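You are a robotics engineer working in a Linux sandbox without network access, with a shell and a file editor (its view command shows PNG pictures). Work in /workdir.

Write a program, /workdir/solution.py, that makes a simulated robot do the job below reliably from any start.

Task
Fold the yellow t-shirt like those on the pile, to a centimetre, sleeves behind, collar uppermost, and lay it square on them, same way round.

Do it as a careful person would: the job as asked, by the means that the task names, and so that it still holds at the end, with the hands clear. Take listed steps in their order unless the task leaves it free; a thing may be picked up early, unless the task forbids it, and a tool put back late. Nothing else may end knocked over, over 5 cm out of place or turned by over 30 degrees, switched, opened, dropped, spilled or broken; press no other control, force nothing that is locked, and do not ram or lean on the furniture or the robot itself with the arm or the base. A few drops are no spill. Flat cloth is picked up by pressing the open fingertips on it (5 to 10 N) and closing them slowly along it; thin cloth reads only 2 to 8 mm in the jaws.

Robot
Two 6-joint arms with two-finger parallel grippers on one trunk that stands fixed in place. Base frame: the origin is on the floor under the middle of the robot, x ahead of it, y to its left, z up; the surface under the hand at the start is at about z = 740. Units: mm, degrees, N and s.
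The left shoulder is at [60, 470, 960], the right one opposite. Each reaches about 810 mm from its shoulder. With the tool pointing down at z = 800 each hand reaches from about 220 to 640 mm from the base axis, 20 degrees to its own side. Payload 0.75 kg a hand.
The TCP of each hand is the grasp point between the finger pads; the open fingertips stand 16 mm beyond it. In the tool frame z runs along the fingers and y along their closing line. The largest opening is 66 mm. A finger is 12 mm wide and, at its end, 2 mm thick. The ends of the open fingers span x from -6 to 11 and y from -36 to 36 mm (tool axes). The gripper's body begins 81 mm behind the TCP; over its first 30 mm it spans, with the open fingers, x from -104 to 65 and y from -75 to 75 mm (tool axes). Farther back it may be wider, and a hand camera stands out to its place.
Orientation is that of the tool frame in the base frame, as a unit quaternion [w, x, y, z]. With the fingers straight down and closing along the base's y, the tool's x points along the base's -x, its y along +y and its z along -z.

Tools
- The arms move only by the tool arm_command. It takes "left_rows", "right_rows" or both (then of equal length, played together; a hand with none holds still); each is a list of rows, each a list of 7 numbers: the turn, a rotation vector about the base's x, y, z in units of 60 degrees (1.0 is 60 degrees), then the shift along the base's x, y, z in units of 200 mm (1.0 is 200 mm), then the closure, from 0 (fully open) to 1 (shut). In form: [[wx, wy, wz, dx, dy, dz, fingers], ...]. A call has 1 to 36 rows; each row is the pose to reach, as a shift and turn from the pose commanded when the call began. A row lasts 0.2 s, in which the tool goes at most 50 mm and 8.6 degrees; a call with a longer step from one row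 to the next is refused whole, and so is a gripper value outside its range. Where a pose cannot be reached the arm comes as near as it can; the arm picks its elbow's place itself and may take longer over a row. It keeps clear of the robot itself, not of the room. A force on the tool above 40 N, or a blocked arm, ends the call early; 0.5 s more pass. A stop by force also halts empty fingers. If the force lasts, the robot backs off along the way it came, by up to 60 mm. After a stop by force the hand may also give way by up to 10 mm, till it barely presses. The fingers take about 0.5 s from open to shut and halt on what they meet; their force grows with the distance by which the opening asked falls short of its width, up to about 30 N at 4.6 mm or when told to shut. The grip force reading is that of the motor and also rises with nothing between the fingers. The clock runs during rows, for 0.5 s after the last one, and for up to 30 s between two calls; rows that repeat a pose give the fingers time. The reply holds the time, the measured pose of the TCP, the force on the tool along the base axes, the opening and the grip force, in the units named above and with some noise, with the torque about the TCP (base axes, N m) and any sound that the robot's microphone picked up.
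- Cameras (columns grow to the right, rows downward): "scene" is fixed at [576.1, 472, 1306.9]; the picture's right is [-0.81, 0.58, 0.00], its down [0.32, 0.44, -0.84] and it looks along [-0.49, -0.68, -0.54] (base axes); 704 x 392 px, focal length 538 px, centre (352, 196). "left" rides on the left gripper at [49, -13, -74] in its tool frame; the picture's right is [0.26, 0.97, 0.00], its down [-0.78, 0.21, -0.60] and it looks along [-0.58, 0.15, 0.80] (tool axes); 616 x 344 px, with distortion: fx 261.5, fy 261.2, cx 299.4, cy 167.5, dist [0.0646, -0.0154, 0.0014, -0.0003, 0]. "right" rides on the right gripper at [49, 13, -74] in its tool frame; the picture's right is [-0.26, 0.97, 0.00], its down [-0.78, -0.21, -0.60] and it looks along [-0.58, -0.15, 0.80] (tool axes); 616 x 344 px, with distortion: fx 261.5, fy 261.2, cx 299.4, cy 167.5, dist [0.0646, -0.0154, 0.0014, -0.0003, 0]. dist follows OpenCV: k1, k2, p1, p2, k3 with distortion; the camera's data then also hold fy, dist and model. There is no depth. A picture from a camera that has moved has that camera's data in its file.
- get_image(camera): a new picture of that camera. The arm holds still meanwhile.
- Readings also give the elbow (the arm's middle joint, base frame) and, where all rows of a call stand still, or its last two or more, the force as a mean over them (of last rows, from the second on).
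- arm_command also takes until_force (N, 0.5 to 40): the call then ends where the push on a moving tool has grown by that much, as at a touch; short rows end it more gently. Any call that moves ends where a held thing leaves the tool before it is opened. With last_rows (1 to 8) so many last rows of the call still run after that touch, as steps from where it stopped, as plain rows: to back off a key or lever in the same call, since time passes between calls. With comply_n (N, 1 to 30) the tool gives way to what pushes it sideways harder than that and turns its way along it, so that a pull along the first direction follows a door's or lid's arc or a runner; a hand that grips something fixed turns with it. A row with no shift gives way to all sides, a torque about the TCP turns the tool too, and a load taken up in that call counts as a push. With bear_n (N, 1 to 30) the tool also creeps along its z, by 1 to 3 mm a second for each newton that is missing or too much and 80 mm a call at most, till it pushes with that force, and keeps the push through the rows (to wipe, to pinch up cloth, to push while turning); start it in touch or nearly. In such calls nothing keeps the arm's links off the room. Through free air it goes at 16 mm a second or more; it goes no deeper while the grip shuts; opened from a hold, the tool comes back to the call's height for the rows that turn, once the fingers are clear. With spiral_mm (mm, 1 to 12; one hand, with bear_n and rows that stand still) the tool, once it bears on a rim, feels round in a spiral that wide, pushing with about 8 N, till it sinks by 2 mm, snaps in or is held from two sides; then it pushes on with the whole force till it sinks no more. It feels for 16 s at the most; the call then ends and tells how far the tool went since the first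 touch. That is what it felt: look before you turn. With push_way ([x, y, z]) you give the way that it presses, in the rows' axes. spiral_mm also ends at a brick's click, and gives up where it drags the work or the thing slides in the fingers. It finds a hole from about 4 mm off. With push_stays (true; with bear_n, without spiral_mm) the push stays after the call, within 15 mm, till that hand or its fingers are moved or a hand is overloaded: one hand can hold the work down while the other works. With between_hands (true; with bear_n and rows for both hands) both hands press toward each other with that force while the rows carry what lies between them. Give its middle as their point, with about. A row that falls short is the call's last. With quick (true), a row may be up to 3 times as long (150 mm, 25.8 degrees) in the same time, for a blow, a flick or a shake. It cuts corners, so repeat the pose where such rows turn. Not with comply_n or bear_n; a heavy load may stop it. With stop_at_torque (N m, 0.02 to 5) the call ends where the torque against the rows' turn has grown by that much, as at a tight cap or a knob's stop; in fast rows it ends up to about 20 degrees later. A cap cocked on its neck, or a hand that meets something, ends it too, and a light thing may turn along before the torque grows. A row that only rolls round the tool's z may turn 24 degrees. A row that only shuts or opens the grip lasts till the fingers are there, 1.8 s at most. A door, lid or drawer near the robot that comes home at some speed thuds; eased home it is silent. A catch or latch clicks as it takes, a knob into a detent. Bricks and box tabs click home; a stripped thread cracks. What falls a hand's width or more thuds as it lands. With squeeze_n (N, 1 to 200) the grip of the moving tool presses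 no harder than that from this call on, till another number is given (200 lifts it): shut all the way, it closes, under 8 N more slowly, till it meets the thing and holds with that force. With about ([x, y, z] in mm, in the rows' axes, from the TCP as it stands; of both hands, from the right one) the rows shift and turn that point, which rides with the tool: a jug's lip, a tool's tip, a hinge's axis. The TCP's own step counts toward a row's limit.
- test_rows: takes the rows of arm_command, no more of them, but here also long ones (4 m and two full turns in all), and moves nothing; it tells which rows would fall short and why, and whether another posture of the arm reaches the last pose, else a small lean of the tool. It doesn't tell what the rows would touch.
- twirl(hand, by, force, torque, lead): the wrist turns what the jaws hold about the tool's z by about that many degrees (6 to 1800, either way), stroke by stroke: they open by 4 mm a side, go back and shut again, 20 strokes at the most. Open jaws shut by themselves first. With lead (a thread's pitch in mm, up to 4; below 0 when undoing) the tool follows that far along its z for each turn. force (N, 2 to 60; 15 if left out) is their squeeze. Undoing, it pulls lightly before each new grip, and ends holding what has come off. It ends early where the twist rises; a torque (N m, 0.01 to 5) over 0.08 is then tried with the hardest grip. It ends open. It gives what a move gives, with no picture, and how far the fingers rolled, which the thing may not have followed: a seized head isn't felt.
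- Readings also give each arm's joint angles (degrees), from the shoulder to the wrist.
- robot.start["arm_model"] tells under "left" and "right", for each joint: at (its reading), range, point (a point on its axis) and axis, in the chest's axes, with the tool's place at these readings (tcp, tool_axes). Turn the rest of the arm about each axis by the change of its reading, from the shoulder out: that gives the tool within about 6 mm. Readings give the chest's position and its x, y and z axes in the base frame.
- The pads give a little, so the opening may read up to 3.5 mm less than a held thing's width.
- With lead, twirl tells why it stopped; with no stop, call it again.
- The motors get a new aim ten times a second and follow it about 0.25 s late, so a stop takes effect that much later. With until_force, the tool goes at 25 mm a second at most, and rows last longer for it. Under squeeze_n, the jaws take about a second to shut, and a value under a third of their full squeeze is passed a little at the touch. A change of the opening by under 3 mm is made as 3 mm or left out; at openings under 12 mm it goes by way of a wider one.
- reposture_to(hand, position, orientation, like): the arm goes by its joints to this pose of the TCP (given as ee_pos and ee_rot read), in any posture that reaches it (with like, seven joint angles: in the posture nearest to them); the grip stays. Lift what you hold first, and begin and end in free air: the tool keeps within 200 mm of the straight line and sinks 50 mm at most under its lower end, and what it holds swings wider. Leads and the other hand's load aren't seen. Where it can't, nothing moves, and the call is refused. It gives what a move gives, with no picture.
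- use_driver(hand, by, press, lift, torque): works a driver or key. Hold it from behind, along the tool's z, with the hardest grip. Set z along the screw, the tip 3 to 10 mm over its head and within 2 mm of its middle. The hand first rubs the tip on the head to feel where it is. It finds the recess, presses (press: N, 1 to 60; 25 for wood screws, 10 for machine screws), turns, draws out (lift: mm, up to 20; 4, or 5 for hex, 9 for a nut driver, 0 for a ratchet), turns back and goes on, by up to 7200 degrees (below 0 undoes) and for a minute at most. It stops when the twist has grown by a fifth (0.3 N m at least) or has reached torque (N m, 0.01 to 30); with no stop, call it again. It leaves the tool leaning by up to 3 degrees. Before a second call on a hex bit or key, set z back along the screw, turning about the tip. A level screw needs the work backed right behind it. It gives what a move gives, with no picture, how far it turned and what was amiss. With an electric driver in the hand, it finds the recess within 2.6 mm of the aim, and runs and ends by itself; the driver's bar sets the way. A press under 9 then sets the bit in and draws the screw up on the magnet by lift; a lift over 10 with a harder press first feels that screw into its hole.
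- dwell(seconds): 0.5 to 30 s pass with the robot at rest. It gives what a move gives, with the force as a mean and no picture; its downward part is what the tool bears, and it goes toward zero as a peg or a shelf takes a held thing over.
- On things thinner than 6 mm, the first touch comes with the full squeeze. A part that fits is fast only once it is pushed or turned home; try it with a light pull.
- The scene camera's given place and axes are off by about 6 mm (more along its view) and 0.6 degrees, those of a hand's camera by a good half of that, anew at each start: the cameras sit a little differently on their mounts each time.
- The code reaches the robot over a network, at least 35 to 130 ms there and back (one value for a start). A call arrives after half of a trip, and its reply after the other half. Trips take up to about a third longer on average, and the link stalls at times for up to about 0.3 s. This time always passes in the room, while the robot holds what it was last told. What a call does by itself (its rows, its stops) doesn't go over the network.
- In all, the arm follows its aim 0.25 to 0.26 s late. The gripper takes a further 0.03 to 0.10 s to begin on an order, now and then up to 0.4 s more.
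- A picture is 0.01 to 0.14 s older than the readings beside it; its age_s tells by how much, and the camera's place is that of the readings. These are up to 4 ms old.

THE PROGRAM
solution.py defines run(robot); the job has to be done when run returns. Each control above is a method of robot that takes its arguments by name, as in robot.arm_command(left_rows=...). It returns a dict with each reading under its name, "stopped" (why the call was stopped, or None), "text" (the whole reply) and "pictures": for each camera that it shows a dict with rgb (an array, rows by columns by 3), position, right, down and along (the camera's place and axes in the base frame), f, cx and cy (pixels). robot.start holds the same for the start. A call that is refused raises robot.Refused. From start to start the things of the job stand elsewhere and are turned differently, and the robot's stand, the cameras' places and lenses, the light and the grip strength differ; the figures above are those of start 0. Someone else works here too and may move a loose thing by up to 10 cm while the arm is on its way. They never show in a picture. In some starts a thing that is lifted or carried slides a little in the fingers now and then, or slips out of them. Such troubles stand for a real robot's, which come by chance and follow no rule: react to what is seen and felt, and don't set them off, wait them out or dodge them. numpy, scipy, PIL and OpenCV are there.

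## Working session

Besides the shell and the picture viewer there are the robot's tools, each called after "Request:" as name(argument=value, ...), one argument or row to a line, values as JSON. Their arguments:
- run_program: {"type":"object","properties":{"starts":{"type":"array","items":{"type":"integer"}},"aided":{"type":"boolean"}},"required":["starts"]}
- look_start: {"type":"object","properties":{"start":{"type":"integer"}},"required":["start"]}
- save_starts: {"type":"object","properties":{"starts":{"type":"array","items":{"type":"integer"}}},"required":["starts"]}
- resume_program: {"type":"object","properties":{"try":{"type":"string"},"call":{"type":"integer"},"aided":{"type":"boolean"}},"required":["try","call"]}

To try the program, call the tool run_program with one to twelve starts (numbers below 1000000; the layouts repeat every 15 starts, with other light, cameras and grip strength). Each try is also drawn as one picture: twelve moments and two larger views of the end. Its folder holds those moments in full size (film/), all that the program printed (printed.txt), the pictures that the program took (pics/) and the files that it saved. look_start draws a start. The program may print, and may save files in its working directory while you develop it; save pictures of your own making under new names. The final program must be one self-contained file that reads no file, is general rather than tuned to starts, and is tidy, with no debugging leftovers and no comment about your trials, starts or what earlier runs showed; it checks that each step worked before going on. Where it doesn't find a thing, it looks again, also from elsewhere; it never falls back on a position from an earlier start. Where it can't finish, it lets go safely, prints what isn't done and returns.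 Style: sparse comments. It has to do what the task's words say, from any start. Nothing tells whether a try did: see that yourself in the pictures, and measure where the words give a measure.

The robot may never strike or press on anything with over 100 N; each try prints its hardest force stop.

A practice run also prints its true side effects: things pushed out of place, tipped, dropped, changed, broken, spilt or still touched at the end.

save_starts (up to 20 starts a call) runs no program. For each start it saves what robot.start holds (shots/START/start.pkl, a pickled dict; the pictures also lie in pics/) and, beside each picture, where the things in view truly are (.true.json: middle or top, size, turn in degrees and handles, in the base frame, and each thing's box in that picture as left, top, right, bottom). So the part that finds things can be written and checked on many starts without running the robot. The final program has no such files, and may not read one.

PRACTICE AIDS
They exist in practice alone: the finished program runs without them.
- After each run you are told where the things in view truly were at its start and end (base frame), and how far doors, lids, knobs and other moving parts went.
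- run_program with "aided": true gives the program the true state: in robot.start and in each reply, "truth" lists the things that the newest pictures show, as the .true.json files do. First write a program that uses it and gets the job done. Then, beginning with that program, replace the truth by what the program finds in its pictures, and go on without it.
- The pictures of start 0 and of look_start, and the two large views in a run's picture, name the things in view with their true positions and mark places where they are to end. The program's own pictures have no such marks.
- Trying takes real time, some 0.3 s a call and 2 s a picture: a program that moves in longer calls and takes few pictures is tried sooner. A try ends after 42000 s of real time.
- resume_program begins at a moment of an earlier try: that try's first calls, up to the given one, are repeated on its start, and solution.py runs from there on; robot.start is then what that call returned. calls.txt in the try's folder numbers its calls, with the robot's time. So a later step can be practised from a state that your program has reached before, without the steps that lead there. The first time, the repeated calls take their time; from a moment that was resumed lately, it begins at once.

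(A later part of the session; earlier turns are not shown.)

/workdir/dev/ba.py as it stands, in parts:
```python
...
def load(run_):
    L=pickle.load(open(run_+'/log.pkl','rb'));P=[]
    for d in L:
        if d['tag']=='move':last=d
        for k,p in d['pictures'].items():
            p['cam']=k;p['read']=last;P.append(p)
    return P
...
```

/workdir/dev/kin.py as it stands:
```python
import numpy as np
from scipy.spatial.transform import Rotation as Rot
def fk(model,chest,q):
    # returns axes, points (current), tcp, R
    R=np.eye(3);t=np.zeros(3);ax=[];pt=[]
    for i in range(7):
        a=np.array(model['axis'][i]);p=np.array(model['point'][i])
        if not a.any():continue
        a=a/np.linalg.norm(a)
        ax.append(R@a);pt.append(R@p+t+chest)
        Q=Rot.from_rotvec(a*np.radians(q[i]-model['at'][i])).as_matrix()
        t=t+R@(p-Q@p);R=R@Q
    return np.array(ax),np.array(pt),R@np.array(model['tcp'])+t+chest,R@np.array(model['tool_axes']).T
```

```bash
cd /workdir; cat dev/prim.py dev/dbg.py dev/e4.py; cat dev/vis.py dev/mont.py
```

```text
def grip_tool(rig, hand, tip, across, lean=0.0, room=12.0):
    """A reachable tool pose whose fingertips both meet the table, closing along the heading across."""
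    arm = rig.arms[hand]
    out = bearing(tip - arm.shoulder)
    yaw = out + wrap(2 * (across + 90 - out)) / 2
    options = [tool(yaw, deg) for deg in np.arange(lean, 52, 2.0)]
    for R in options:
        if arm.room(tip, R) >= room:
            return R
    return max(options, key=lambda R: arm.room(tip, R))


def pinch(rig, spots, depth=6, rows=3, opening=40, look=True, watch=None):
    rig.follow({h: [(at(xy, 70), R, 1 - opening / JAW)] for h, (xy, R) in spots.items()})
    if look:
        for h in spots: rig.picture(h)
    rig.take_up_error(spots)
    rig.follow({h: [(at(xy, z),) for z in (35, 12, 2, -depth, -depth)] for h, (xy, R) in spots.items()})
    c0 = 1 - opening / JAW
    if look:
        for h in spots: rig.picture(h)
    paths = {}
    for h, (xy, R) in spots.items():
        paths[h] = [(at(xy, -depth), turn([0, 0, 0.6 * (i % 2 * 2 - 1)]) @ R, c0 + (1 - c0) * (i + 1) / rows) for i in range(rows)]
        paths[h] += [(at(xy, -depth + 2), R, 1), (at(xy, -depth + 4), R, 1), (at(xy, 5), R, 1), (at(xy, 25), R, 1)]
    rig.follow(paths)
    for h in spots: rig.trim[h] = np.zeros(3)
    if look:
        for h in spots: rig.picture(h)


def survey(rig, yc=100, second=True):
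    rig.move({"left": (at((430, yc + 230), 350), tool(-90, -20), 0), "right": (at((430, yc - 250), 340), tool(90, -10), 0)})
    rig.picture("left"); rig.picture("right"); rig.picture("scene")
    if second:
        rig.move({"left": (at((290, yc + 110), 350), tool(-20, -20)), "right": (at((300, yc - 240), 340), tool(45, -10))})
        rig.picture("left"); rig.picture("right")

import time, pickle, os, zlib

class Spy:
    """Development wrapper: logs every call."""
    def __init__(s, robot):
        s.r = robot; s.start = robot.start; s.Refused = robot.Refused
        s.log = [dict(robot.start, tag="start")]; s.n = 0; s.rig = None; s.t0 = time.time()
    def __getattr__(s, name):
        def call(**kw):
            t = time.time(); rep = getattr(s.r, name)(**kw); s.n += 1
            d = dict(rep, tag=name, args=kw, n=s.n); s.log.append(d)
            if name == "arm_command":
                g = s.rig
                hs = [h for h in HANDS if h + "_rows" in kw]
                line = ""
                for h in hs:
                    R = Rotation.from_quat(np.roll(rep[h + "_ee_rot"], -1)).as_matrix()
                    tip = np.array(rep[h + "_ee_pos"]) + TIP * R[:, 2]
                    line += " | %s %s e%s F%s o%.1f" % (h[0], np.round(tip).astype(int), np.round(tip - g.told[h][0]).astype(int) if g else "", np.round(rep[h + "_contact_force"]).astype(int), rep[h + "_opening"])
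                print("[%d] t=%.1f r=%.0f rows=%d%s" % (s.n, rep["t"], time.time() - t, len(kw[hs[0] + "_rows"]), line), flush=True)
                if rep["stopped"]: print("   STOPPED", rep["stopped"])
                for l in rep["text"].split("\n"):
                    if l and not (l.startswith(("left_", "right_", "chest", "t:")) or "joints allow" in l): print("   !!", l)
            return rep
        return call
    def truth(s, name="yellow"):
        for d in s.log[::-1]:
            for t in d.get("truth") or []:
                if name in t["name"]: return t
    def show(s):
        t = s.truth()
        if t: print("   truth", {k: (np.array(v).astype(int).tolist() if k != "lies_open" else v) for k, v in t.items() if k in ("own_corners", "neck", "top_z", "lies_open", "corners")})
    def save(s):
        pickle.dump(s.log, open("log.pkl", "wb"))
        print("real time %.0f" % (time.time() - s.t0))

CENTRES = {0:(336,7),1:(391,152),2:(317,79),3:(419,7),4:(433,-40),5:(381,-4),6:(433,173),7:(352,-69),8:(403,-7),9:(350,28),10:(425,-96),11:(390,34),12:(314,-13),13:(367,-86),14:(343,-44)}
def which():
    return int(os.getcwd().split("start")[-1].split("_")[0])

def heap_frame(t):
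    A = np.array([[245, 19], [291, -60], [357, -94], [338, 115], [425, -61]], float)
    B = np.array(t["own_corners"] + [t["neck"]])[:, :2]
    a, b = (A - A.mean(0)) @ [1, 1j], (B - B.mean(0)) @ [1, 1j]
    ang = np.degrees(np.angle((b * a.conj()).sum()))
    R = turn([0, 0, ang])[:2, :2]
    return (lambda p: R @ (np.array(p, float) - A.mean(0)) + B.mean(0)), ang

def run(robot):
    spy = Spy(robot)
    rig = Rig(spy); spy.rig = rig
    try:
        go(rig, spy, which())
    finally:
        spy.save()

def go(rig, spy, k):
    V = {0: dict(rows=2, depth=6, hem=90), 1: dict(rows=4, depth=4, hem=90), 3: dict(rows=8, depth=6, hem=45), 4: dict(rows=3, depth=8, hem=45),
         5: dict(rows=3, depth=6, hem=90), 10: dict(rows=4, depth=6, hem=0), 11: dict(rows=3, depth=3, hem=45), 14: dict(rows=3, depth=6, hem=0)}[k]
    print("variant", V)
    t = spy.truth()
    F, ang = heap_frame(t)
    yc = 90 if k != 1 else 110
    c = np.array(t["centre"][:2])
    rig.move({"left": (at((270, 330), 340), tool(0, -20), 0), "right": (at((280, -330), 340), tool(0, -20), 0)})
    rig.picture("left"); rig.picture("right"); rig.picture("scene")
    rig.move({"left": (at((480, 330), 280), tool(-100, -15), 0), "right": (at((480, -300), 280), tool(100, -15), 0)})
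    rig.picture("left"); rig.picture("right")
    rig.move({"left": (at(c + [0, 170], 230), tool(-90, -10), 0), "right": (at(c + [0, -170], 230), tool(90, -10), 0)})
    rig.picture("left"); rig.picture("right")
    rig.move({"left": (at(c + [-20, 20], 240), tool(-30, -15), 0), "right": (at((300, -330), 300), tool(50, -15), 0)})
    rig.picture("left"); rig.picture("right")
    rig.move({"left": (at(c + [-20, 150], 200), tool(-60, 0), 0)})
    a, b = F((312, 96)), F((352, -92))
    L, R = grip_tool(rig, "left", at(a, 0), ang + 20, 10), grip_tool(rig, "right", at(b, 0), ang, 10)
    pinch(rig, {"left": (a, L), "right": (b, R)}, V["depth"], V["rows"])
    L, R = tool(-90, 30), tool(90, 30)
    m = (a + b) / 2
    rig.follow({h: [(at(m + [0, SIDE[h] * 125], 140), Q), (at((540, yc * 0.6 + SIDE[h] * 200), 330), Q)] for h, Q in (("left", L), ("right", R))})
    rig.picture("scene"); spy.show()
    rig.follow({h: [(at((550, yc + SIDE[h] * 205), 270), Q), (at((300, yc + SIDE[h] * 205), 50), Q), (at((275, yc + SIDE[h] * 205), 20), Q), (None, None, 0.4), (at((275, yc + SIDE[h] * 225), 110),)] for h, Q in (("left", L), ("right", R))})
    survey(rig, yc); spy.show()
    t = spy.truth()
    H = sorted([np.array(p[:2]) for p in t["own_corners"][:2]], key=lambda p: -p[1])
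    u = unit(H[0] - H[1]); v = np.array([u[1], -u[0]])
    if t["lies_open"] < 0.5 or np.linalg.norm(H[0] - H[1]) < 250:
        print("not open"); return
    spots = {}
    for h, p in zip(HANDS, H):
        s = SIDE[h]
        inset = {90: (10, 14), 45: (10, 10), 0: (14, 10)}[V["hem"]]
        q = p - s * u * inset[0] - v * inset[1]
        spots[h] = (q, grip_tool(rig, h, at(q, 0), bearing(v) + s * V["hem"]))
    rig.move({h: (at(q, 150), R) for h, (q, R) in spots.items()})
    pinch(rig, spots, V["depth"], V["rows"])
    w = np.linalg.norm(spots["left"][0] - spots["right"][0]) / 2
    m = (spots["left"][0] + spots["right"][0]) / 2
    Q = {h: turn([0, 0, -bearing(v)]) @ spots[h][1] for h in HANDS}
    rig.follow({h: [(at((m[0] - 80, m[1] + SIDE[h] * w), 220), Q[h]), (at((300, yc + SIDE[h] * w), 430), Q[h]), (at((225, yc + SIDE[h] * w), 430), Q[h]), (None,), (None,)] for h in HANDS})
    rig.picture("scene"); spy.show()
    E = {h: grip_tool(rig, h, at((612, yc + SIDE[h] * w), 12), SIDE[h] * V["hem"]) for h in HANDS}
    rig.follow({h: [(at((225, yc + SIDE[h] * w), 380),), (at((555, yc + SIDE[h] * w), 60), E[h]), (at((612, yc + SIDE[h] * w), 15),)] for h in HANDS}, speed=40)
    rig.picture("scene"); spy.show()
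    rig.follow({h: [(None, None, 0.4), (at((615, yc + SIDE[h] * (w + 5)), 100),)] for h in HANDS})
    survey(rig, yc); spy.show()
import numpy as np, cv2, pickle, json
def camR(p): return np.stack([p['right'],p['down'],p['along']],1).astype(float)
def project(p,P,R=None,c=None):
    R=camR(p) if R is None else R
    c=np.asarray(p['position'],float) if c is None else c
    Q=(np.asarray(P,float)-c)@R
    z=np.where(Q[...,2]>1,Q[...,2],np.nan)
    x=Q[...,0]/z;y=Q[...,1]/z
    if 'dist' in p:
        k1,k2,p1,p2,k3=p['dist'];r2=x*x+y*y
        r2=np.where(r2<2.6,r2,np.nan)
        s=1+k1*r2+k2*r2*r2+k3*r2**3
        x,y=x*s+2*p1*x*y+p2*(r2+2*x*x),y*s+p1*(r2+2*y*y)+2*p2*x*y
    return np.stack([p['f']*x+p['cx'],p.get('fy',p['f'])*y+p['cy']],-1)
def ortho(p,z=740,x0=100,x1=900,y0=-700,y1=750,res=2.0,R=None,c=None):
    X,Y=np.meshgrid(np.arange(x1,x0,-res),np.arange(y1,y0,-res),indexing='ij')
    uv=np.nan_to_num(project(p,np.stack([X,Y,np.full_like(X,z)],-1),R,c),nan=-100).astype(np.float32)
    return cv2.remap(p['rgb'],uv[...,0],uv[...,1],cv2.INTER_CUBIC)
import sys,glob
from PIL import Image, ImageDraw
def mont(files,out,cols=2,scale=1.0):
    ims=[Image.open(f).convert('RGB') for f in files]
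    W=int(max(i.size[0] for i in ims)*scale);H=int(max(i.size[1] for i in ims)*scale)
    rows=(len(ims)+cols-1)//cols
    M=Image.new('RGB',(W*cols,H*rows))
    for j,(im,f) in enumerate(zip(ims,files)):
        im=im.resize((int(im.size[0]*scale),int(im.size[1]*scale)),Image.LANCZOS)
        ImageDraw.Draw(im).text((2,2),f.split('/')[-1],fill=(255,0,0))
        M.paste(im,((j%cols)*W,(j//cols)*H))
    M.save(out)
if __name__=='__main__':
    mont(sys.argv[4:],sys.argv[1],int(sys.argv[2]),float(sys.argv[3]))
```

```bash
cd /workdir; ls runs/006_start0 runs/006_start0/pics runs/006_start0/film; cat runs/006_start0/printed.txt | cut -c1-220 | head -70; grep -n "STOP\|!!" runs/006_start1/printed.txt | cut -c1-300
```

```text
runs/006_start0:
calls.txt
film
film.png
log.pkl
pics
printed.txt
solution.py

runs/006_start0/film:
00_0s.png
01_2s.png
02_14s.png
03_21s.png
04_21s.png
05_27s.png
06_33s.png
07_38s.png
08_43s.png
09_47s.png
10_52s.png
11_55s.png

runs/006_start0/pics:
000_left.json
000_left.png
000_right.json
000_right.png
000_scene.json
000_scene.png
002_left.json
002_left.png
003_right.json
003_right.png
004_scene.json
004_scene.png
006_left.json
006_left.png
007_right.json
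007_right.png
010_left.json
010_left.png
011_right.json
011_right.png
013_left.json
013_left.png
014_right.json
014_right.png
018_left.json
018_left.png
019_right.json
019_right.png
021_left.json
021_left.png
022_right.json
022_right.png
024_left.json
024_left.png
025_right.json
025_right.png
028_scene.json
028_scene.png
032_left.json
032_left.png
033_right.json
033_right.png
034_scene.json
034_scene.png
036_left.json
036_left.png
037_right.json
037_right.png
041_left.json
041_left.png
042_right.json
042_right.png
044_left.json
044_left.png
045_right.json
045_right.png
048_left.json
048_left.png
049_right.json
049_right.png
051_scene.json
051_scene.png
053_scene.json
053_scene.png
057_left.json
057_left.png
058_right.json
058_right.png
059_scene.json
059_scene.png
061_left.json
061_left.png
062_right.json
062_right.png
variant {'rows': 2, 'depth': 6, 'hem': 90}
[1] t=1.6 r=4 rows=5 | l [ 274  324 1078] e[ 4 -6 -2] F[ 6 -3  2] o65.9 | r [ 284 -331 1080] e[ 4 -1  0] F[6 2 1] o65.9
[5] t=5.4 r=9 rows=13 | l [ 476  330 1020] e[-4  0  0] F[-8  3 -2] o65.9 | r [ 475 -301 1020] e[-5 -1  0] F[-8 -4 -2] o65.9
[8] t=7.2 r=5 rows=5 | l [337 178 969] e[ 1  1 -1] F[ 4 -5  2] o65.9 | r [ 333 -160  967] e[-3  3 -3] F[5 6 2] o65.9
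[11] t=9.8 r=5 rows=8 | l [318  29 980] e[2 2 0] F[-6 10 -2] o65.9 | r [ 299 -327 1042] e[-1  3  2] F[5 4 1] o65.9
[14] t=11.7 r=4 rows=5 | l [317 156 937] e[ 1 -1 -3] F[ 6 -7  1] o65.9
[15] t=13.9 r=5 rows=8 | l [314  99 815] e[2 3 5] F[1 0 3] o40.5 | r [ 348 -101  811] e[-4 -9  1] F[-4 -6  2] o40.1
[18] t=15.8 r=28 rows=5 | l [313  94 742] e[2 1 8] F[ 0 -1  6] o40.3 | r [355 -89 741] e[-1 -4  7] F[-4 -5 11] o39.9
[21] t=18.0 r=65 rows=6 | l [308  97 757] e[-2  4 -8] F[ 3 -5 -6] o4.4 | r [350 -93 753] e[ -5  -8 -12] F[ 2  0 -5] o3.2
[24] t=21.1 r=73 rows=11 | l [ 541  253 1067] e[ 1 -1 -3] F[-10   1  -5] o4.4 | r [ 538 -144 1065] e[-2  2 -5] F[-12  -5  -5] o3.2
   truth {'corners': [[535, -158, 1067], [565, 259, 1062], [540, 271, 1079], [535, -158, 1067]], 'top_z': 1085, 'own_corners': [[566, 218, 812], [563, -61, 808], [536, -149, 1057], [551, 258, 1055]], 'lies_open': 0.19, '
[26] t=25.2 r=64 rows=15 | l [268 313 848] e[-7 -2 -2] F[-2  0 -4] o39.3 | r [ 273 -141  848] e[-2 -6 -2] F[ 3  4 -3] o39.1
[27] t=27.3 r=5 rows=7 | l [ 430  319 1089] e[ 0 -1 -1] F[-6  3 -4] o65.7 | r [ 429 -160 1077] e[-1  0 -3] F[-8 -7 -6] o65.9
[31] t=30.2 r=6 rows=9 | l [ 294  198 1085] e[ 4 -2 -5] F[ 7 -8  5] o65.7 | r [ 304 -148 1073] e[ 4  2 -7] F[8 8 5] o65.9
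   truth {'corners': [[525, -34, 743], [523, 253, 742], [273, 309, 750], [273, -122, 742]], 'top_z': 768, 'own_corners': [[523, 253, 742], [525, -34, 743], [294, -120, 741], [304, 304, 741]], 'lies_open': 0.69, 'neck': [
[34] t=32.9 r=5 rows=8 | l [505 243 891] e[-5  0  1] F[-7  3  0] o65.7 | r [507 -27 887] e[-4 -3 -3] F[ -9 -10  -1] o65.9
[35] t=33.9 r=2 rows=2 | l [509 242 817] e[ 0 -1  7] F[ 1 -1  2] o39.5 | r [508 -26 811] e[-3 -1  1] F[1 2 2] o40.3
[38] t=36.2 r=16 rows=5 | l [506 244 741] e[-3 -1  7] F[ 1 -2  4] o39.5 | r [511 -25 740] e[-2 -3  6] F[-4 -5  7] o40.5
[41] t=38.4 r=42 rows=6 | l [501 243 754] e[ -8  -1 -11] F[ 8 -5 -4] o2.5 | r [504 -26 745] e[ -9  -3 -20] F[ 7 11 -6] o3.4
[44] t=42.4 r=66 rows=15 | l [ 229  220 1170] e[ 4 -4  0] F[ 3 -7  6] o2.5 | r [ 223  -41 1169] e[-2  2 -1] F[ -2 -10  -9] o3.4
   truth {'corners': [[250, -46, 897], [241, 264, 927], [189, 267, 896], [184, -66, 880]], 'top_z': 1190, 'own_corners': [[241, 229, 1170], [241, -48, 1171], [241, -55, 886], [232, 259, 902]], 'lies_open': 0.15, 'neck': 
[46] t=46.8 r=67 rows=17 | l [608 223 753] e[-4 -1 -2] F[-13   6   2] o2.5 | r [606 -45 750] e[-6 -1 -5] F[-7 -5  4] o3.4
   truth {'corners': [[622, 229, 755], [312, 274, 745], [296, -70, 754], [614, -37, 757]], 'top_z': 772, 'own_corners': [[622, 229, 755], [614, -37, 757], [337, -37, 741], [349, 248, 741]], 'lies_open': 0.92, 'neck': [24
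[48] t=48.5 r=21 rows=4 | l [610 228 825] e[ -5   0 -15] F[10 -5 -2] o39.3 | r [610 -52 812] e[ -5  -3 -28] F[ 0  0 -5] o39.3
[49] t=52.0 r=8 rows=14 | l [ 433  317 1087] e[ 3 -3 -3] F[ 9 -5  4] o65.9 | r [ 431 -159 1065] e[  1   1 -15] F[ 1  0 -4] o64.4
[53] t=54.8 r=5 rows=9 | l [ 296  196 1086] e[ 6 -4 -4] F[ 8 -7  5] o65.9 | r [ 302 -149 1074] e[ 2  1 -6] F[8 8 5] o64.4
   truth {'corners': [[623, -42, 748], [621, 236, 751], [312, 274, 745], [297, -70, 754]], 'top_z': 766, 'own_corners': [[621, 236, 751], [623, -42, 748], [338, -36, 741], [349, 248, 741]], 'lies_open': 0.92, 'neck': [24
real time 581
10:   STOPPED stopped in row 2 (right hand): the force on the tool passed its limit at 40 N (the readings are from after the stop); the commanded pose is now the measured one
11:   !! stops so far: 1, the hardest at 40 N
12:   !! stopped in row 2 (right hand): the force on the tool passed its limit at 40 N (the readings are from after the stop); the commanded pose is now the measured one
14:   !! stops so far: 1, the hardest at 40 N
17:   !! stops so far: 1, the hardest at 40 N
19:   !! stops so far: 1, the hardest at 40 N
21:   !! stops so far: 1, the hardest at 40 N
24:   !! stops so far: 1, the hardest at 40 N
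26:   !! stops so far: 1, the hardest at 40 N
28:   !! stops so far: 1, the hardest at 40 N
30:   !! stops so far: 1, the hardest at 40 N
32:   !! stops so far: 1, the hardest at 40 N
35:   !! stops so far: 1, the hardest at 40 N
38:   !! stops so far: 1, the hardest at 40 N
40:   !! stops so far: 1, the hardest at 40 N
42:   !! stops so far: 1, the hardest at 40 N
```

```bash
cd /workdir; cat dev/ba.py dev/fit.py
```

```text
import sys;sys.path.insert(0,'dev')
from vis import *
from scipy.spatial.transform import Rotation as Rot
from scipy.optimize import least_squares
import itertools
RES=2.0;X1=800;X0=200;Y1=620;Y0=-620
def rays(p,uv):
    K=np.array([[p['f'],0,p['cx']],[0,p.get('fy',p['f']),p['cy']],[0,0,1]])
    q=cv2.undistortPoints(np.asarray(uv,float).reshape(-1,1,2),K,np.array(p.get('dist',np.zeros(5)),float)).reshape(-1,2)
    return np.c_[q,np.ones(len(q))]
def texture(p):
    a=cv2.GaussianBlur(p['rgb'].astype(np.float32),(0,0),0.7)+3
    ch=np.log(a[...,0]/a[...,2]);lum=np.log(a.mean(-1))
    br=a.mean(-1)>0.55*np.percentile(a.mean(-1),85)
    m0=br&(np.abs(ch)<0.5)
    med=np.median(ch[m0])
    m=br&(ch>med-0.15)&(ch<med+0.45)
    m=cv2.erode(m.astype(np.uint8),np.ones((7,7)))
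    return ch,lum,m
def flat(p,R,c):
    ch,lum,m=p['tex']
    X,Y=np.meshgrid(np.arange(X1,X0,-RES),np.arange(Y1,Y0,-RES),indexing='ij')
    P=np.stack([X,Y,np.full_like(X,740)],-1)
    uv=np.nan_to_num(project(p,P,R,c),nan=-100).astype(np.float32)
    f=lambda a:cv2.remap(a.astype(np.float32),uv[...,0],uv[...,1],cv2.INTER_LINEAR)
    M=((f(m)>0.99)&(np.linalg.norm(P-c,axis=-1)<2.3*(c[2]-740))).astype(np.float32)
    out=0
    for a,w in((ch,1),(lum,-0.5)):
        a=f(a)*M
        b=lambda s:cv2.GaussianBlur(a,(0,0),s)/(cv2.GaussianBlur(M,(0,0),s)+1e-6)
        out=out+w*(b(0.8)-b(4))
    return np.clip(out,-0.08,0.08)*M,M
def pairmatch(A,MA,B,MB,S,H=20,thr=0.6):
    out=[]
    for i in range(H,A.shape[0]-H,H):
        for j in range(H,A.shape[1]-H,H):
            if MA[i-H:i+H,j-H:j+H].mean()<0.8 or MB[i-H:i+H,j-H:j+H].mean()<0.7: continue
            Bp=cv2.copyMakeBorder(B,S,S,S,S,cv2.BORDER_CONSTANT)
            r=cv2.matchTemplate(Bp[i-H:i+H+2*S,j-H:j+H+2*S],A[i-H:i+H,j-H:j+H],cv2.TM_CCORR_NORMED)
            a,b=np.unravel_index(r.argmax(),r.shape)
            if r[a,b]<thr or a in(0,2*S) or b in(0,2*S):continue
            da=0.5*(r[a-1,b]-r[a+1,b])/(r[a-1,b]-2*r[a,b]+r[a+1,b]);db=0.5*(r[a,b-1]-r[a,b+1])/(r[a,b-1]-2*r[a,b]+r[a,b+1])
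            out.append((i-.5,j-.5,i-.5+a+da-S,j-.5+b+db-S))
    return np.array(out).reshape(-1,4)
def world(ij): return np.c_[X1-ij[:,0]*RES,Y1-ij[:,1]*RES,np.full(len(ij),740.)]
def run(P,iters=((20,0.55),(10,0.6),(5,0.65),(3,0.7))):
    for p in P:p['tex']=texture(p)
    n=len(P);x=np.zeros((n,6))
    R0=np.array([camR(p) for p in P]);c0=np.array([p['position'] for p in P])
    def poses(x): return Rot.from_rotvec(np.radians(x[:,:3])).as_matrix()@R0,c0+x[:,3:]
    sig=np.array([[0.5]*3+[4]*3 if p['cam']=='scene' else [2.5]*3+[6]*3 for p in P])
    for S,thr in iters:
        R,c=poses(x);F=[flat(p,R[i],c[i]) for i,p in enumerate(P)]
        I=[];J=[];RA=[];RB=[]
        for i,j in itertools.combinations(range(n),2):
            if (F[i][1]*F[j][1]).sum()<2500:continue
            m=pairmatch(*F[i],*F[j],S,thr=thr)
            if not len(m):continue
            I+=[i]*len(m);J+=[j]*len(m)
            RA.append((world(m[:,:2])-c[i])@R[i]);RB.append((world(m[:,2:])-c[j])@R[j])
        I=np.array(I);J=np.array(J);RA=np.vstack(RA);RB=np.vstack(RB)
        def hit(R,c,I,r):
            d=np.einsum('nij,nj->ni',R[I],r);return (c[I]+d*((740-c[I,2])/d[:,2])[:,None])[:,:2]
        def res(x):
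            R,c=poses(x.reshape(n,6));return (hit(R,c,I,RA)-hit(R,c,J,RB))*[1,0.5]
        for it in range(25):
            r=res(x);sc=max(1.0,S*0.8**it)
            w=1/(1+(r**2).sum(1)/sc**2);w=np.repeat(np.sqrt(w),2)
            Jm=np.zeros((r.size,n*6));R,c=poses(x)
            ha,hb=hit(R,c,I,RA),hit(R,c,J,RB)
            for k in range(6):
                xx=x.copy();xx[:,k]+=1e-3;R,c=poses(xx)
                for K,rr,h,sg in((I,RA,ha,1),(J,RB,hb,-1)):
                    d=sg*(hit(R,c,K,rr)-h)*[1,0.5]/1e-3
                    Jm[np.arange(len(K))*2,K*6+k]+=d[:,0];Jm[np.arange(len(K))*2+1,K*6+k]+=d[:,1]
            A=Jm*w[:,None]/1.5;b=r.ravel()*w/1.5
            x=x-np.linalg.solve(A.T@A+np.diag(1/sig.ravel()**2),A.T@b+(x/sig**2).ravel()).reshape(n,6)
        r=np.linalg.norm(res(x),axis=1);print(S,len(r),np.median(r),(r<2).mean())
    cnt=np.bincount(np.r_[I[r<2],J[r<2]],minlength=n)
    return x,poses(x),cnt,F
def load(run_):
    L=pickle.load(open(run_+'/log.pkl','rb'));P=[]
    for d in L:
        if d['tag']=='move':last=d
        for k,p in d['pictures'].items():
            p['cam']=k;p['read']=last;P.append(p)
    return P
if __name__=='__main__':
    P=load('runs/005_start0')
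    x,(R,c),cnt,F=run(P)
    np.set_printoptions(precision=1,suppress=True,linewidth=200)
    for cam in('left','right','scene'):
        for i,p in enumerate(P):
            if p['cam']!=cam:continue
            if cam=='scene':print(x[i],cnt[i]);continue
            q=p['read'][cam+'_ee_rot'];T=Rot.from_quat([*q[1:],q[0]]).as_matrix();tcp=np.array(p['read'][cam+'_ee_pos'])
            dR=Rot.from_rotvec(np.radians(x[i,:3])).as_matrix()
            print(cam,cnt[i],'world',x[i],'tool rot',x[i,:3]@T,'tcp err',c[i]+dR@(tcp-p['position'])-tcp,'q',p['read'][cam+'_joint angles'])
    A=sum(f[0] for f in F)/(sum(f[1] for f in F)+1e-3)
    cv2.imwrite('tmp/a.png',cv2.resize(np.clip(128+A*2000,0,255).astype(np.uint8),None,fx=2,fy=2))
    pickle.dump((x,R,c,cnt),open('tmp/ba0.pkl','wb'))
import sys;sys.path.insert(0,'dev')
from ba import *
from kin import fk
np.set_printoptions(precision=2,suppress=True,linewidth=200)
P=load('runs/005_start0');x,R,c,cnt=pickle.load(open('tmp/ba0.pkl','rb'))
S=pickle.load(open('shots/0/start.pkl','rb'))
for cam in('left','right'):
    A=[];B=[];Q=[];F=[]
    for i,p in enumerate(P):
        if p['cam']!=cam:continue
        q=p['read'][cam+'_joint angles']
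        ax,pt,tcp,T=fk(S['arm_model'][cam],np.array([0,0,960.]),q)
        qq=p['read'][cam+'_ee_rot'];T2=Rot.from_quat([*qq[1:],qq[0]]).as_matrix()
        #print('fk',tcp-p['read'][cam+'_ee_pos'],Rot.from_matrix(T@T2.T).as_rotvec(degrees=True))
        J=np.vstack([ax.T,np.radians(np.cross(ax,p['position']-pt)).T])
        M=np.block([[T,np.zeros((3,3))],[np.zeros((3,3)),T]])
        grav=np.array([np.dot(np.cross((tcp+pt[5])/2-pt[k],[0,0,-1]),ax[k]) for k in range(6)])/300
        A.append(np.hstack([J,M,J*grav]));B.append(x[i]);Q.append(q)
    A=np.array(A);B=np.array(B)
    W=np.array([1/.2]*3+[1/1.]*3)
    for name,sg in(('off',[3]*6+[.3]*3+[2]*3+[1e-3]*6),('off+grav',[3]*6+[.3]*3+[2]*3+[1]*6)):
        sg=np.array(sg);w=np.ones(len(A))
        for it in range(8):
            AA=(A*W[None,:,None]*w[:,None,None]).reshape(-1,A.shape[2]);BB=(B*W*w[:,None]).ravel()
            th=np.linalg.solve(AA.T@AA+np.diag(1/sg**2),AA.T@BB)
            r=B-A@th;w=1/np.sqrt(1+((r*W)**2).mean(1)/4)
        print(cam,name,th)
    for k in range(len(r)):print(r[k],np.linalg.lstsq(A[k,:,:6]*W[:,None],r[k]*W,rcond=0.03)[0],Q[k])
```

```bash
cd /workdir; for k in 0 1 4 5 14; do echo $k; ls runs/006_start$k/pics | grep png | tail -5 | tr '\n' ' '; done; python dev/mont.py tmp/a.png 2 1.0 runs/006_start0/pics/057_left.png runs/006_start0/pics/058_right.png runs/006_start0/pics/061_left.png runs/006_start0/pics/062_right.png runs/006_start0/pics/051_scene.png runs/006_start0/pics/059_scene.png
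```

```text
0
057_left.png 058_right.png 059_scene.png 061_left.png 062_right.png 1
057_left.png 058_right.png 059_scene.png 061_left.png 062_right.png 4
056_left.png 057_right.png 058_scene.png 060_left.png 061_right.png 5
057_left.png 058_right.png 059_scene.png 061_left.png 062_right.png 14
056_left.png 057_right.png 058_scene.png 060_left.png 061_right.png 
```

View /workdir/tmp/a.png

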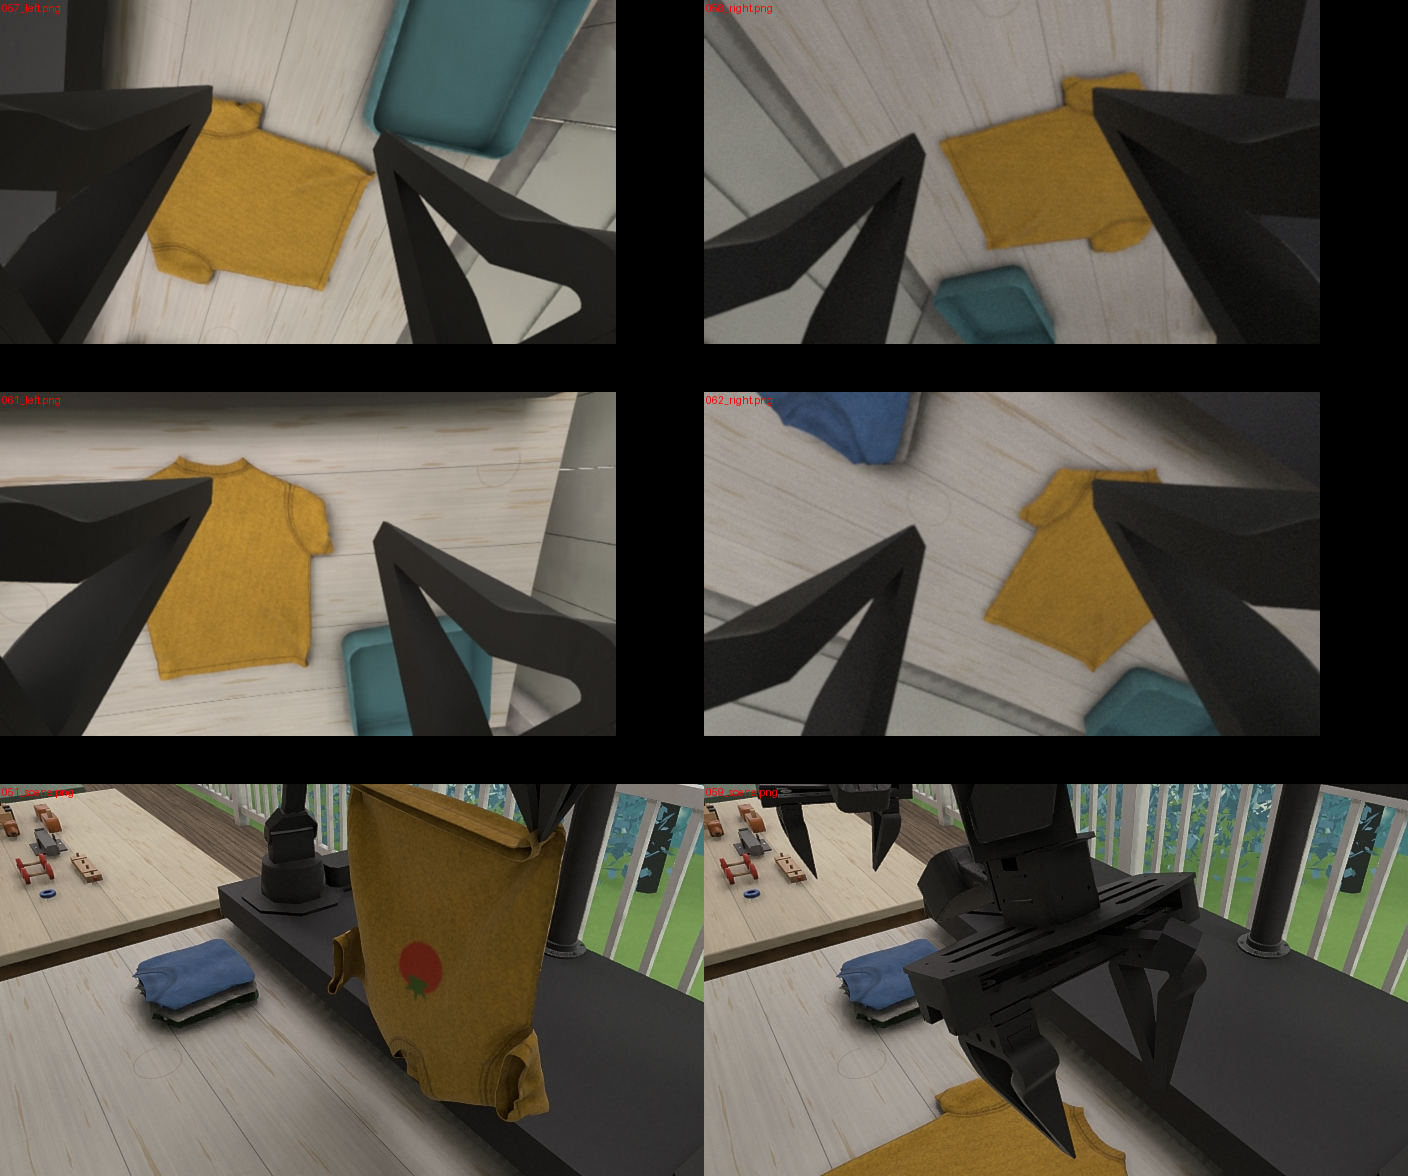

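```bash
cd /workdir; python - <<'E'
import pickle
L=pickle.load(open('runs/006_start0/log.pkl','rb'))
for i in (0,1,2,4):
    d=L[i];print(d['tag'],[k for k in d.keys()]); print({k:{a:(b if a!='rgb' else b.shape) for a,b in v.items()} for k,v in d.get('pictures',{}).items()})
print(L[2]['text'])
print(L[0]['truth'])
E
sed -n 1,16p runs/006_start1/printed.txt | cut -c1-200; cat dev/mock.py tmp/dry.py
```

```text
start ['stopped', 'text', 't', 'left_ee_pos', 'left_ee_rot', 'left_contact_force', 'left_moment', 'left_opening', 'left_grip_force', 'left_joint angles', 'left_elbow', 'right_ee_pos', 'right_ee_rot', 'right_contact_force', 'right_moment', 'right_opening', 'right_grip_force', 'right_joint angles', 'right_elbow', 'chest position', 'chest axes', 'truth', 'pictures', 'arm_model', 'tag']
{'scene': {'position': array([ 576.1,  472. , 1306.9]), 'right': array([-0.8115,  0.5843,  0.    ]), 'down': array([ 0.3163,  0.4394, -0.8408]), 'along': array([-0.4913, -0.6823, -0.5414]), 'f': 538.5, 'cx': 352.0, 'cy': 196.0, 'age_s': 0.073, 'rgb': (392, 704, 3)}, 'right': {'position': array([ 214.5, -106.8, 1147.5]), 'right': array([ 0.2526,  0.9674, -0.0161]), 'down': array([ 0.7805, -0.1939,  0.5943]), 'along': array([ 0.5718, -0.1627, -0.8041]), 'f': 261.5, 'cx': 299.4, 'cy': 167.5, 'fy': 261.2, 'dist': array([ 0.0646, -0.0154,  0.0014, -0.0003,  0.    ]), 'model': 'radial', 'age_s': 0.093, 'rgb': (344, 616, 3)}, 'left': {'position': array([ 319.9,  184. , 1082. ]), 'right': array([-0.2524,  0.9675,  0.0132]), 'down': array([0.7829, 0.1962, 0.5905]), 'along': array([ 0.5687,  0.1594, -0.807 ]), 'f': 261.5, 'cx': 299.4, 'cy': 167.5, 'fy': 261.2, 'dist': array([ 0.0646, -0.0154,  0.0014, -0.0003,  0.    ]), 'model': 'radial', 'age_s': 0.098, 'rgb': (344, 616, 3)}}
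arm_command ['stopped', 'text', 't', 'left_ee_pos', 'left_ee_rot', 'left_contact_force', 'left_moment', 'left_opening', 'left_grip_force', 'left_joint angles', 'left_elbow', 'right_ee_pos', 'right_ee_rot', 'right_contact_force', 'right_moment', 'right_opening', 'right_grip_force', 'right_joint angles', 'right_elbow', "left joints allow a turn about the tool's z of", "right joints allow a turn about the tool's z of", 'chest position', 'chest axes', 'truth', 'pictures', 'tag', 'args', 'n']
{}
get_image ['stopped', 'text', 'taken', 'truth', 'pictures', 'tag', 'args', 'n']
{'left': {'position': array([ 258.5,  311.8, 1179.2]), 'right': array([-0.2399,  0.967 ,  0.0856]), 'down': array([0.9326, 0.205 , 0.297 ]), 'along': array([ 0.2696,  0.1511, -0.951 ]), 'f': 261.5, 'cx': 299.4, 'cy': 167.5, 'fy': 261.2, 'dist': array([ 0.0646, -0.0154,  0.0014, -0.0003,  0.    ]), 'model': 'radial', 'age_s': 0.085, 'rgb': (344, 616, 3)}}
get_image ['stopped', 'text', 'taken', 'truth', 'pictures', 'tag', 'args', 'n']
{'scene': {'position': array([ 576.1,  472. , 1306.9]), 'right': array([-0.8115,  0.5843,  0.    ]), 'down': array([ 0.3163,  0.4394, -0.8408]), 'along': array([-0.4913, -0.6823, -0.5414]), 'f': 538.5, 'cx': 352.0, 'cy': 196.0, 'age_s': 0.088, 'rgb': (392, 704, 3)}}
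taken
[{'name': 'small yellow t-shirt', 'centre': [336.0, 7.0, 763.0], 'corners': [[432.0, -36.0, 742.0], [337.0, 128.0, 745.0], [217.0, -31.0, 754.0], [354.0, -105.0, 763.0]], 'top_z': 800.0, 'own_corners': [[245.0, 19.0, 742.0], [291.0, -60.0, 755.0], [357.0, -94.0, 751.0], [338.0, 115.0, 741.0]], 'lies_open': 0.24, 'neck': [425.0, -61.0, 754.0]}, {'name': 'folded small t-shirt', 'centre': [333.0, -369.0, 791.0], 'size': [180.0, 199.0, 20.0], 'yaw': -93.0, 'tilt': 0, 'foot_top_z': [781.0, 801.0]}, {'name': 'folded small t-shirt', 'centre': [335.0, -364.0, 770.0], 'size': [180.0, 199.0, 20.0], 'yaw': -92.0, 'tilt': 0, 'foot_top_z': [758.0, 783.0]}, {'name': 'folded small t-shirt', 'centre': [328.0, -370.0, 750.0], 'size': [180.0, 199.0, 20.0], 'yaw': -94.0, 'tilt': 0, 'foot_top_z': [737.0, 762.0]}]
variant {'rows': 4, 'depth': 4, 'hem': 90}
[1] t=2.0 r=4 rows=7 | l [ 274  330 1081] e[4 0 1] F[ 6 -2  2] o65.9 | r [ 283 -326 1085] e[3 4 5] F[5 3 2] o65.9
[5] t=5.8 r=8 rows=13 | l [ 477  329 1019] e[-3 -1 -1] F[-8  3 -4] o65.9 | r [ 477 -297 1024] e[-3  3  4] F[-7 -4 -3] o65.9
[8] t=8.0 r=5 rows=7 | l [391 322 967] e[ 0  0 -3] F[ 8 -4  0] o65.9 | r [388 -16 972] e[-3  2  2] F[ -8 -10  -4] o65.9
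[11] t=10.7 r=6 rows=9 | l [370 175 979] e[-1  3 -1] F[-7  7 -3] o65.9 | r [ 302 -326 1044] e[2 4 4] F[5 4 2] o65.9
[14] t=12.4 r=4 rows=5 | l [371 301 937] e[ 0 -1 -3] F[ 7 -4  1] o65.9
[15] t=16.2 r=9 rows=13 | l [333 222 814] e[1 1 4] F[ 2 -2  3] o39.0 | r [448  67 810] e[-1 -3  0] F[-4 -6  2] o39.0
[18] t=18.1 r=30 rows=5 | l [332 222 743] e[1 1 7] F[ 1 -1 10] o39.0 | r [450  71 751] e[ 0 -1 15] F[-2 -6 18] o40.5
[21] t=19.2 r=27 rows=8 | l [333 221 744] e[  1   0 -21] F[ 1 -1  3] o10.9 | r [451  72 750] e[  0   0 -15] F[-2 -4  2] o30.7
   STOPPED stopped in row 2 (right hand): the force on the tool passed its limit at 40 N (the readings are from after the stop); the commanded pose is now the measured one
   !! stops so far: 1, the hardest at 40 N
   !! stopped in row 2 (right hand): the force on the tool passed its limit at 40 N (the readings are from after the stop); the commanded pose is now the measured one
[24] t=22.8 r=82 rows=14 | l [ 542  262 1064] e[ 2 -4 -6] F[-11   2  -6] o3.8 | r [ 545 -131 1076] e[5 3 6] F[-11  -4  -5] o1.9
   !! stops so far: 1, the hardest at 40 N
   truth {'corners': [[544, -135, 1079], [553, 283, 1056], [541, 279, 1074], [544, -135, 1079]], 'top_z': 1086, 'own_corners': [[552, 235, 807], [542, -50, 795], [540, -122, 1069], [555, 269, 1052]], 
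[26] t=26.7 r=61 rows=15 | l [272 332 846] e[-3 -3 -4] F[-1  0 -4] o39.8 | r [ 275 -114  854] e[0 1 4] F[ 1  0 -3] o40.0
# Kinematic stand-in for dry runs: checks row limits and reach, no physics.
import pickle, numpy as np, sys, os, json
from scipy.spatial.transform import Rotation
class Mock:
    class Refused(Exception): pass
    def __init__(s,k,mod,truth=None):
        s.start=pickle.load(open(f'/workdir/shots/{k}/start.pkl','rb'))
        T={}
        for c in('scene','left','right'):
            for t in json.load(open(f'/workdir/shots/{k}/pics/000_{c}.true.json'))['things']:T[t['name']+str(t['centre'])]=t
        s.start['truth']=list(T.values());s.st=dict(s.start);s.mod=mod;s.tr=truth
        s.arms={h:mod.Arm(h,s.start) for h in('left','right')}
    def arm_command(s,**kw):
        st=dict(s.st);text='';n=0
        for h in('left','right'):
            rows=kw.get(h+'_rows')
            if not rows:continue
            assert len(rows)<=36;n=len(rows)
            p0=np.array(st[h+'_ee_pos']);R0=Rotation.from_quat(np.roll(st[h+'_ee_rot'],-1));pp,RR=p0,R0
            for i,r in enumerate(rows):
                p=p0+np.array(r[3:6])*200;R=Rotation.from_rotvec(np.array(r[:3])*60,degrees=True)*R0
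                assert np.linalg.norm(p-pp)<=50.01,(h,i,np.linalg.norm(p-pp));assert np.degrees((R*RR.inv()).magnitude())<=8.61
                M=R.as_matrix();room=s.arms[h].room(p+16*M[:,2],M)
                if room<0:print('   ROOM',h,i,np.round(p),round(room))
                pp,RR=p,R
            st[h+'_ee_pos']=p.tolist();st[h+'_ee_rot']=np.roll(R.as_quat(),1).tolist();st[h+'_opening']=max(2,66*(1-r[6]))
        st['t']+=n*0.2+0.5;st['text']=text;st['pictures']={};st['stopped']=None
        if s.tr:st['truth']=s.tr(st)
        s.st=st;return st
    def get_image(s,camera):
        return dict(pictures={camera:s.start['pictures'][camera]},text='',stopped=None,truth=s.st['truth'])
import sys,os;sys.path[:0]=['/workdir','/workdir/dev']
import solution as S
from mock import Mock
def tr(st):
    return [dict(name='yellow',own_corners=[[520,246,742],[520,-46,742],[0,0,0],[0,0,0]],neck=[0,0,0],lies_open=0.7)]
for k in (1,4,10):
    S.which=lambda:k
    os.chdir('/workdir/tmp');S.run(Mock(k,S,tr))
```

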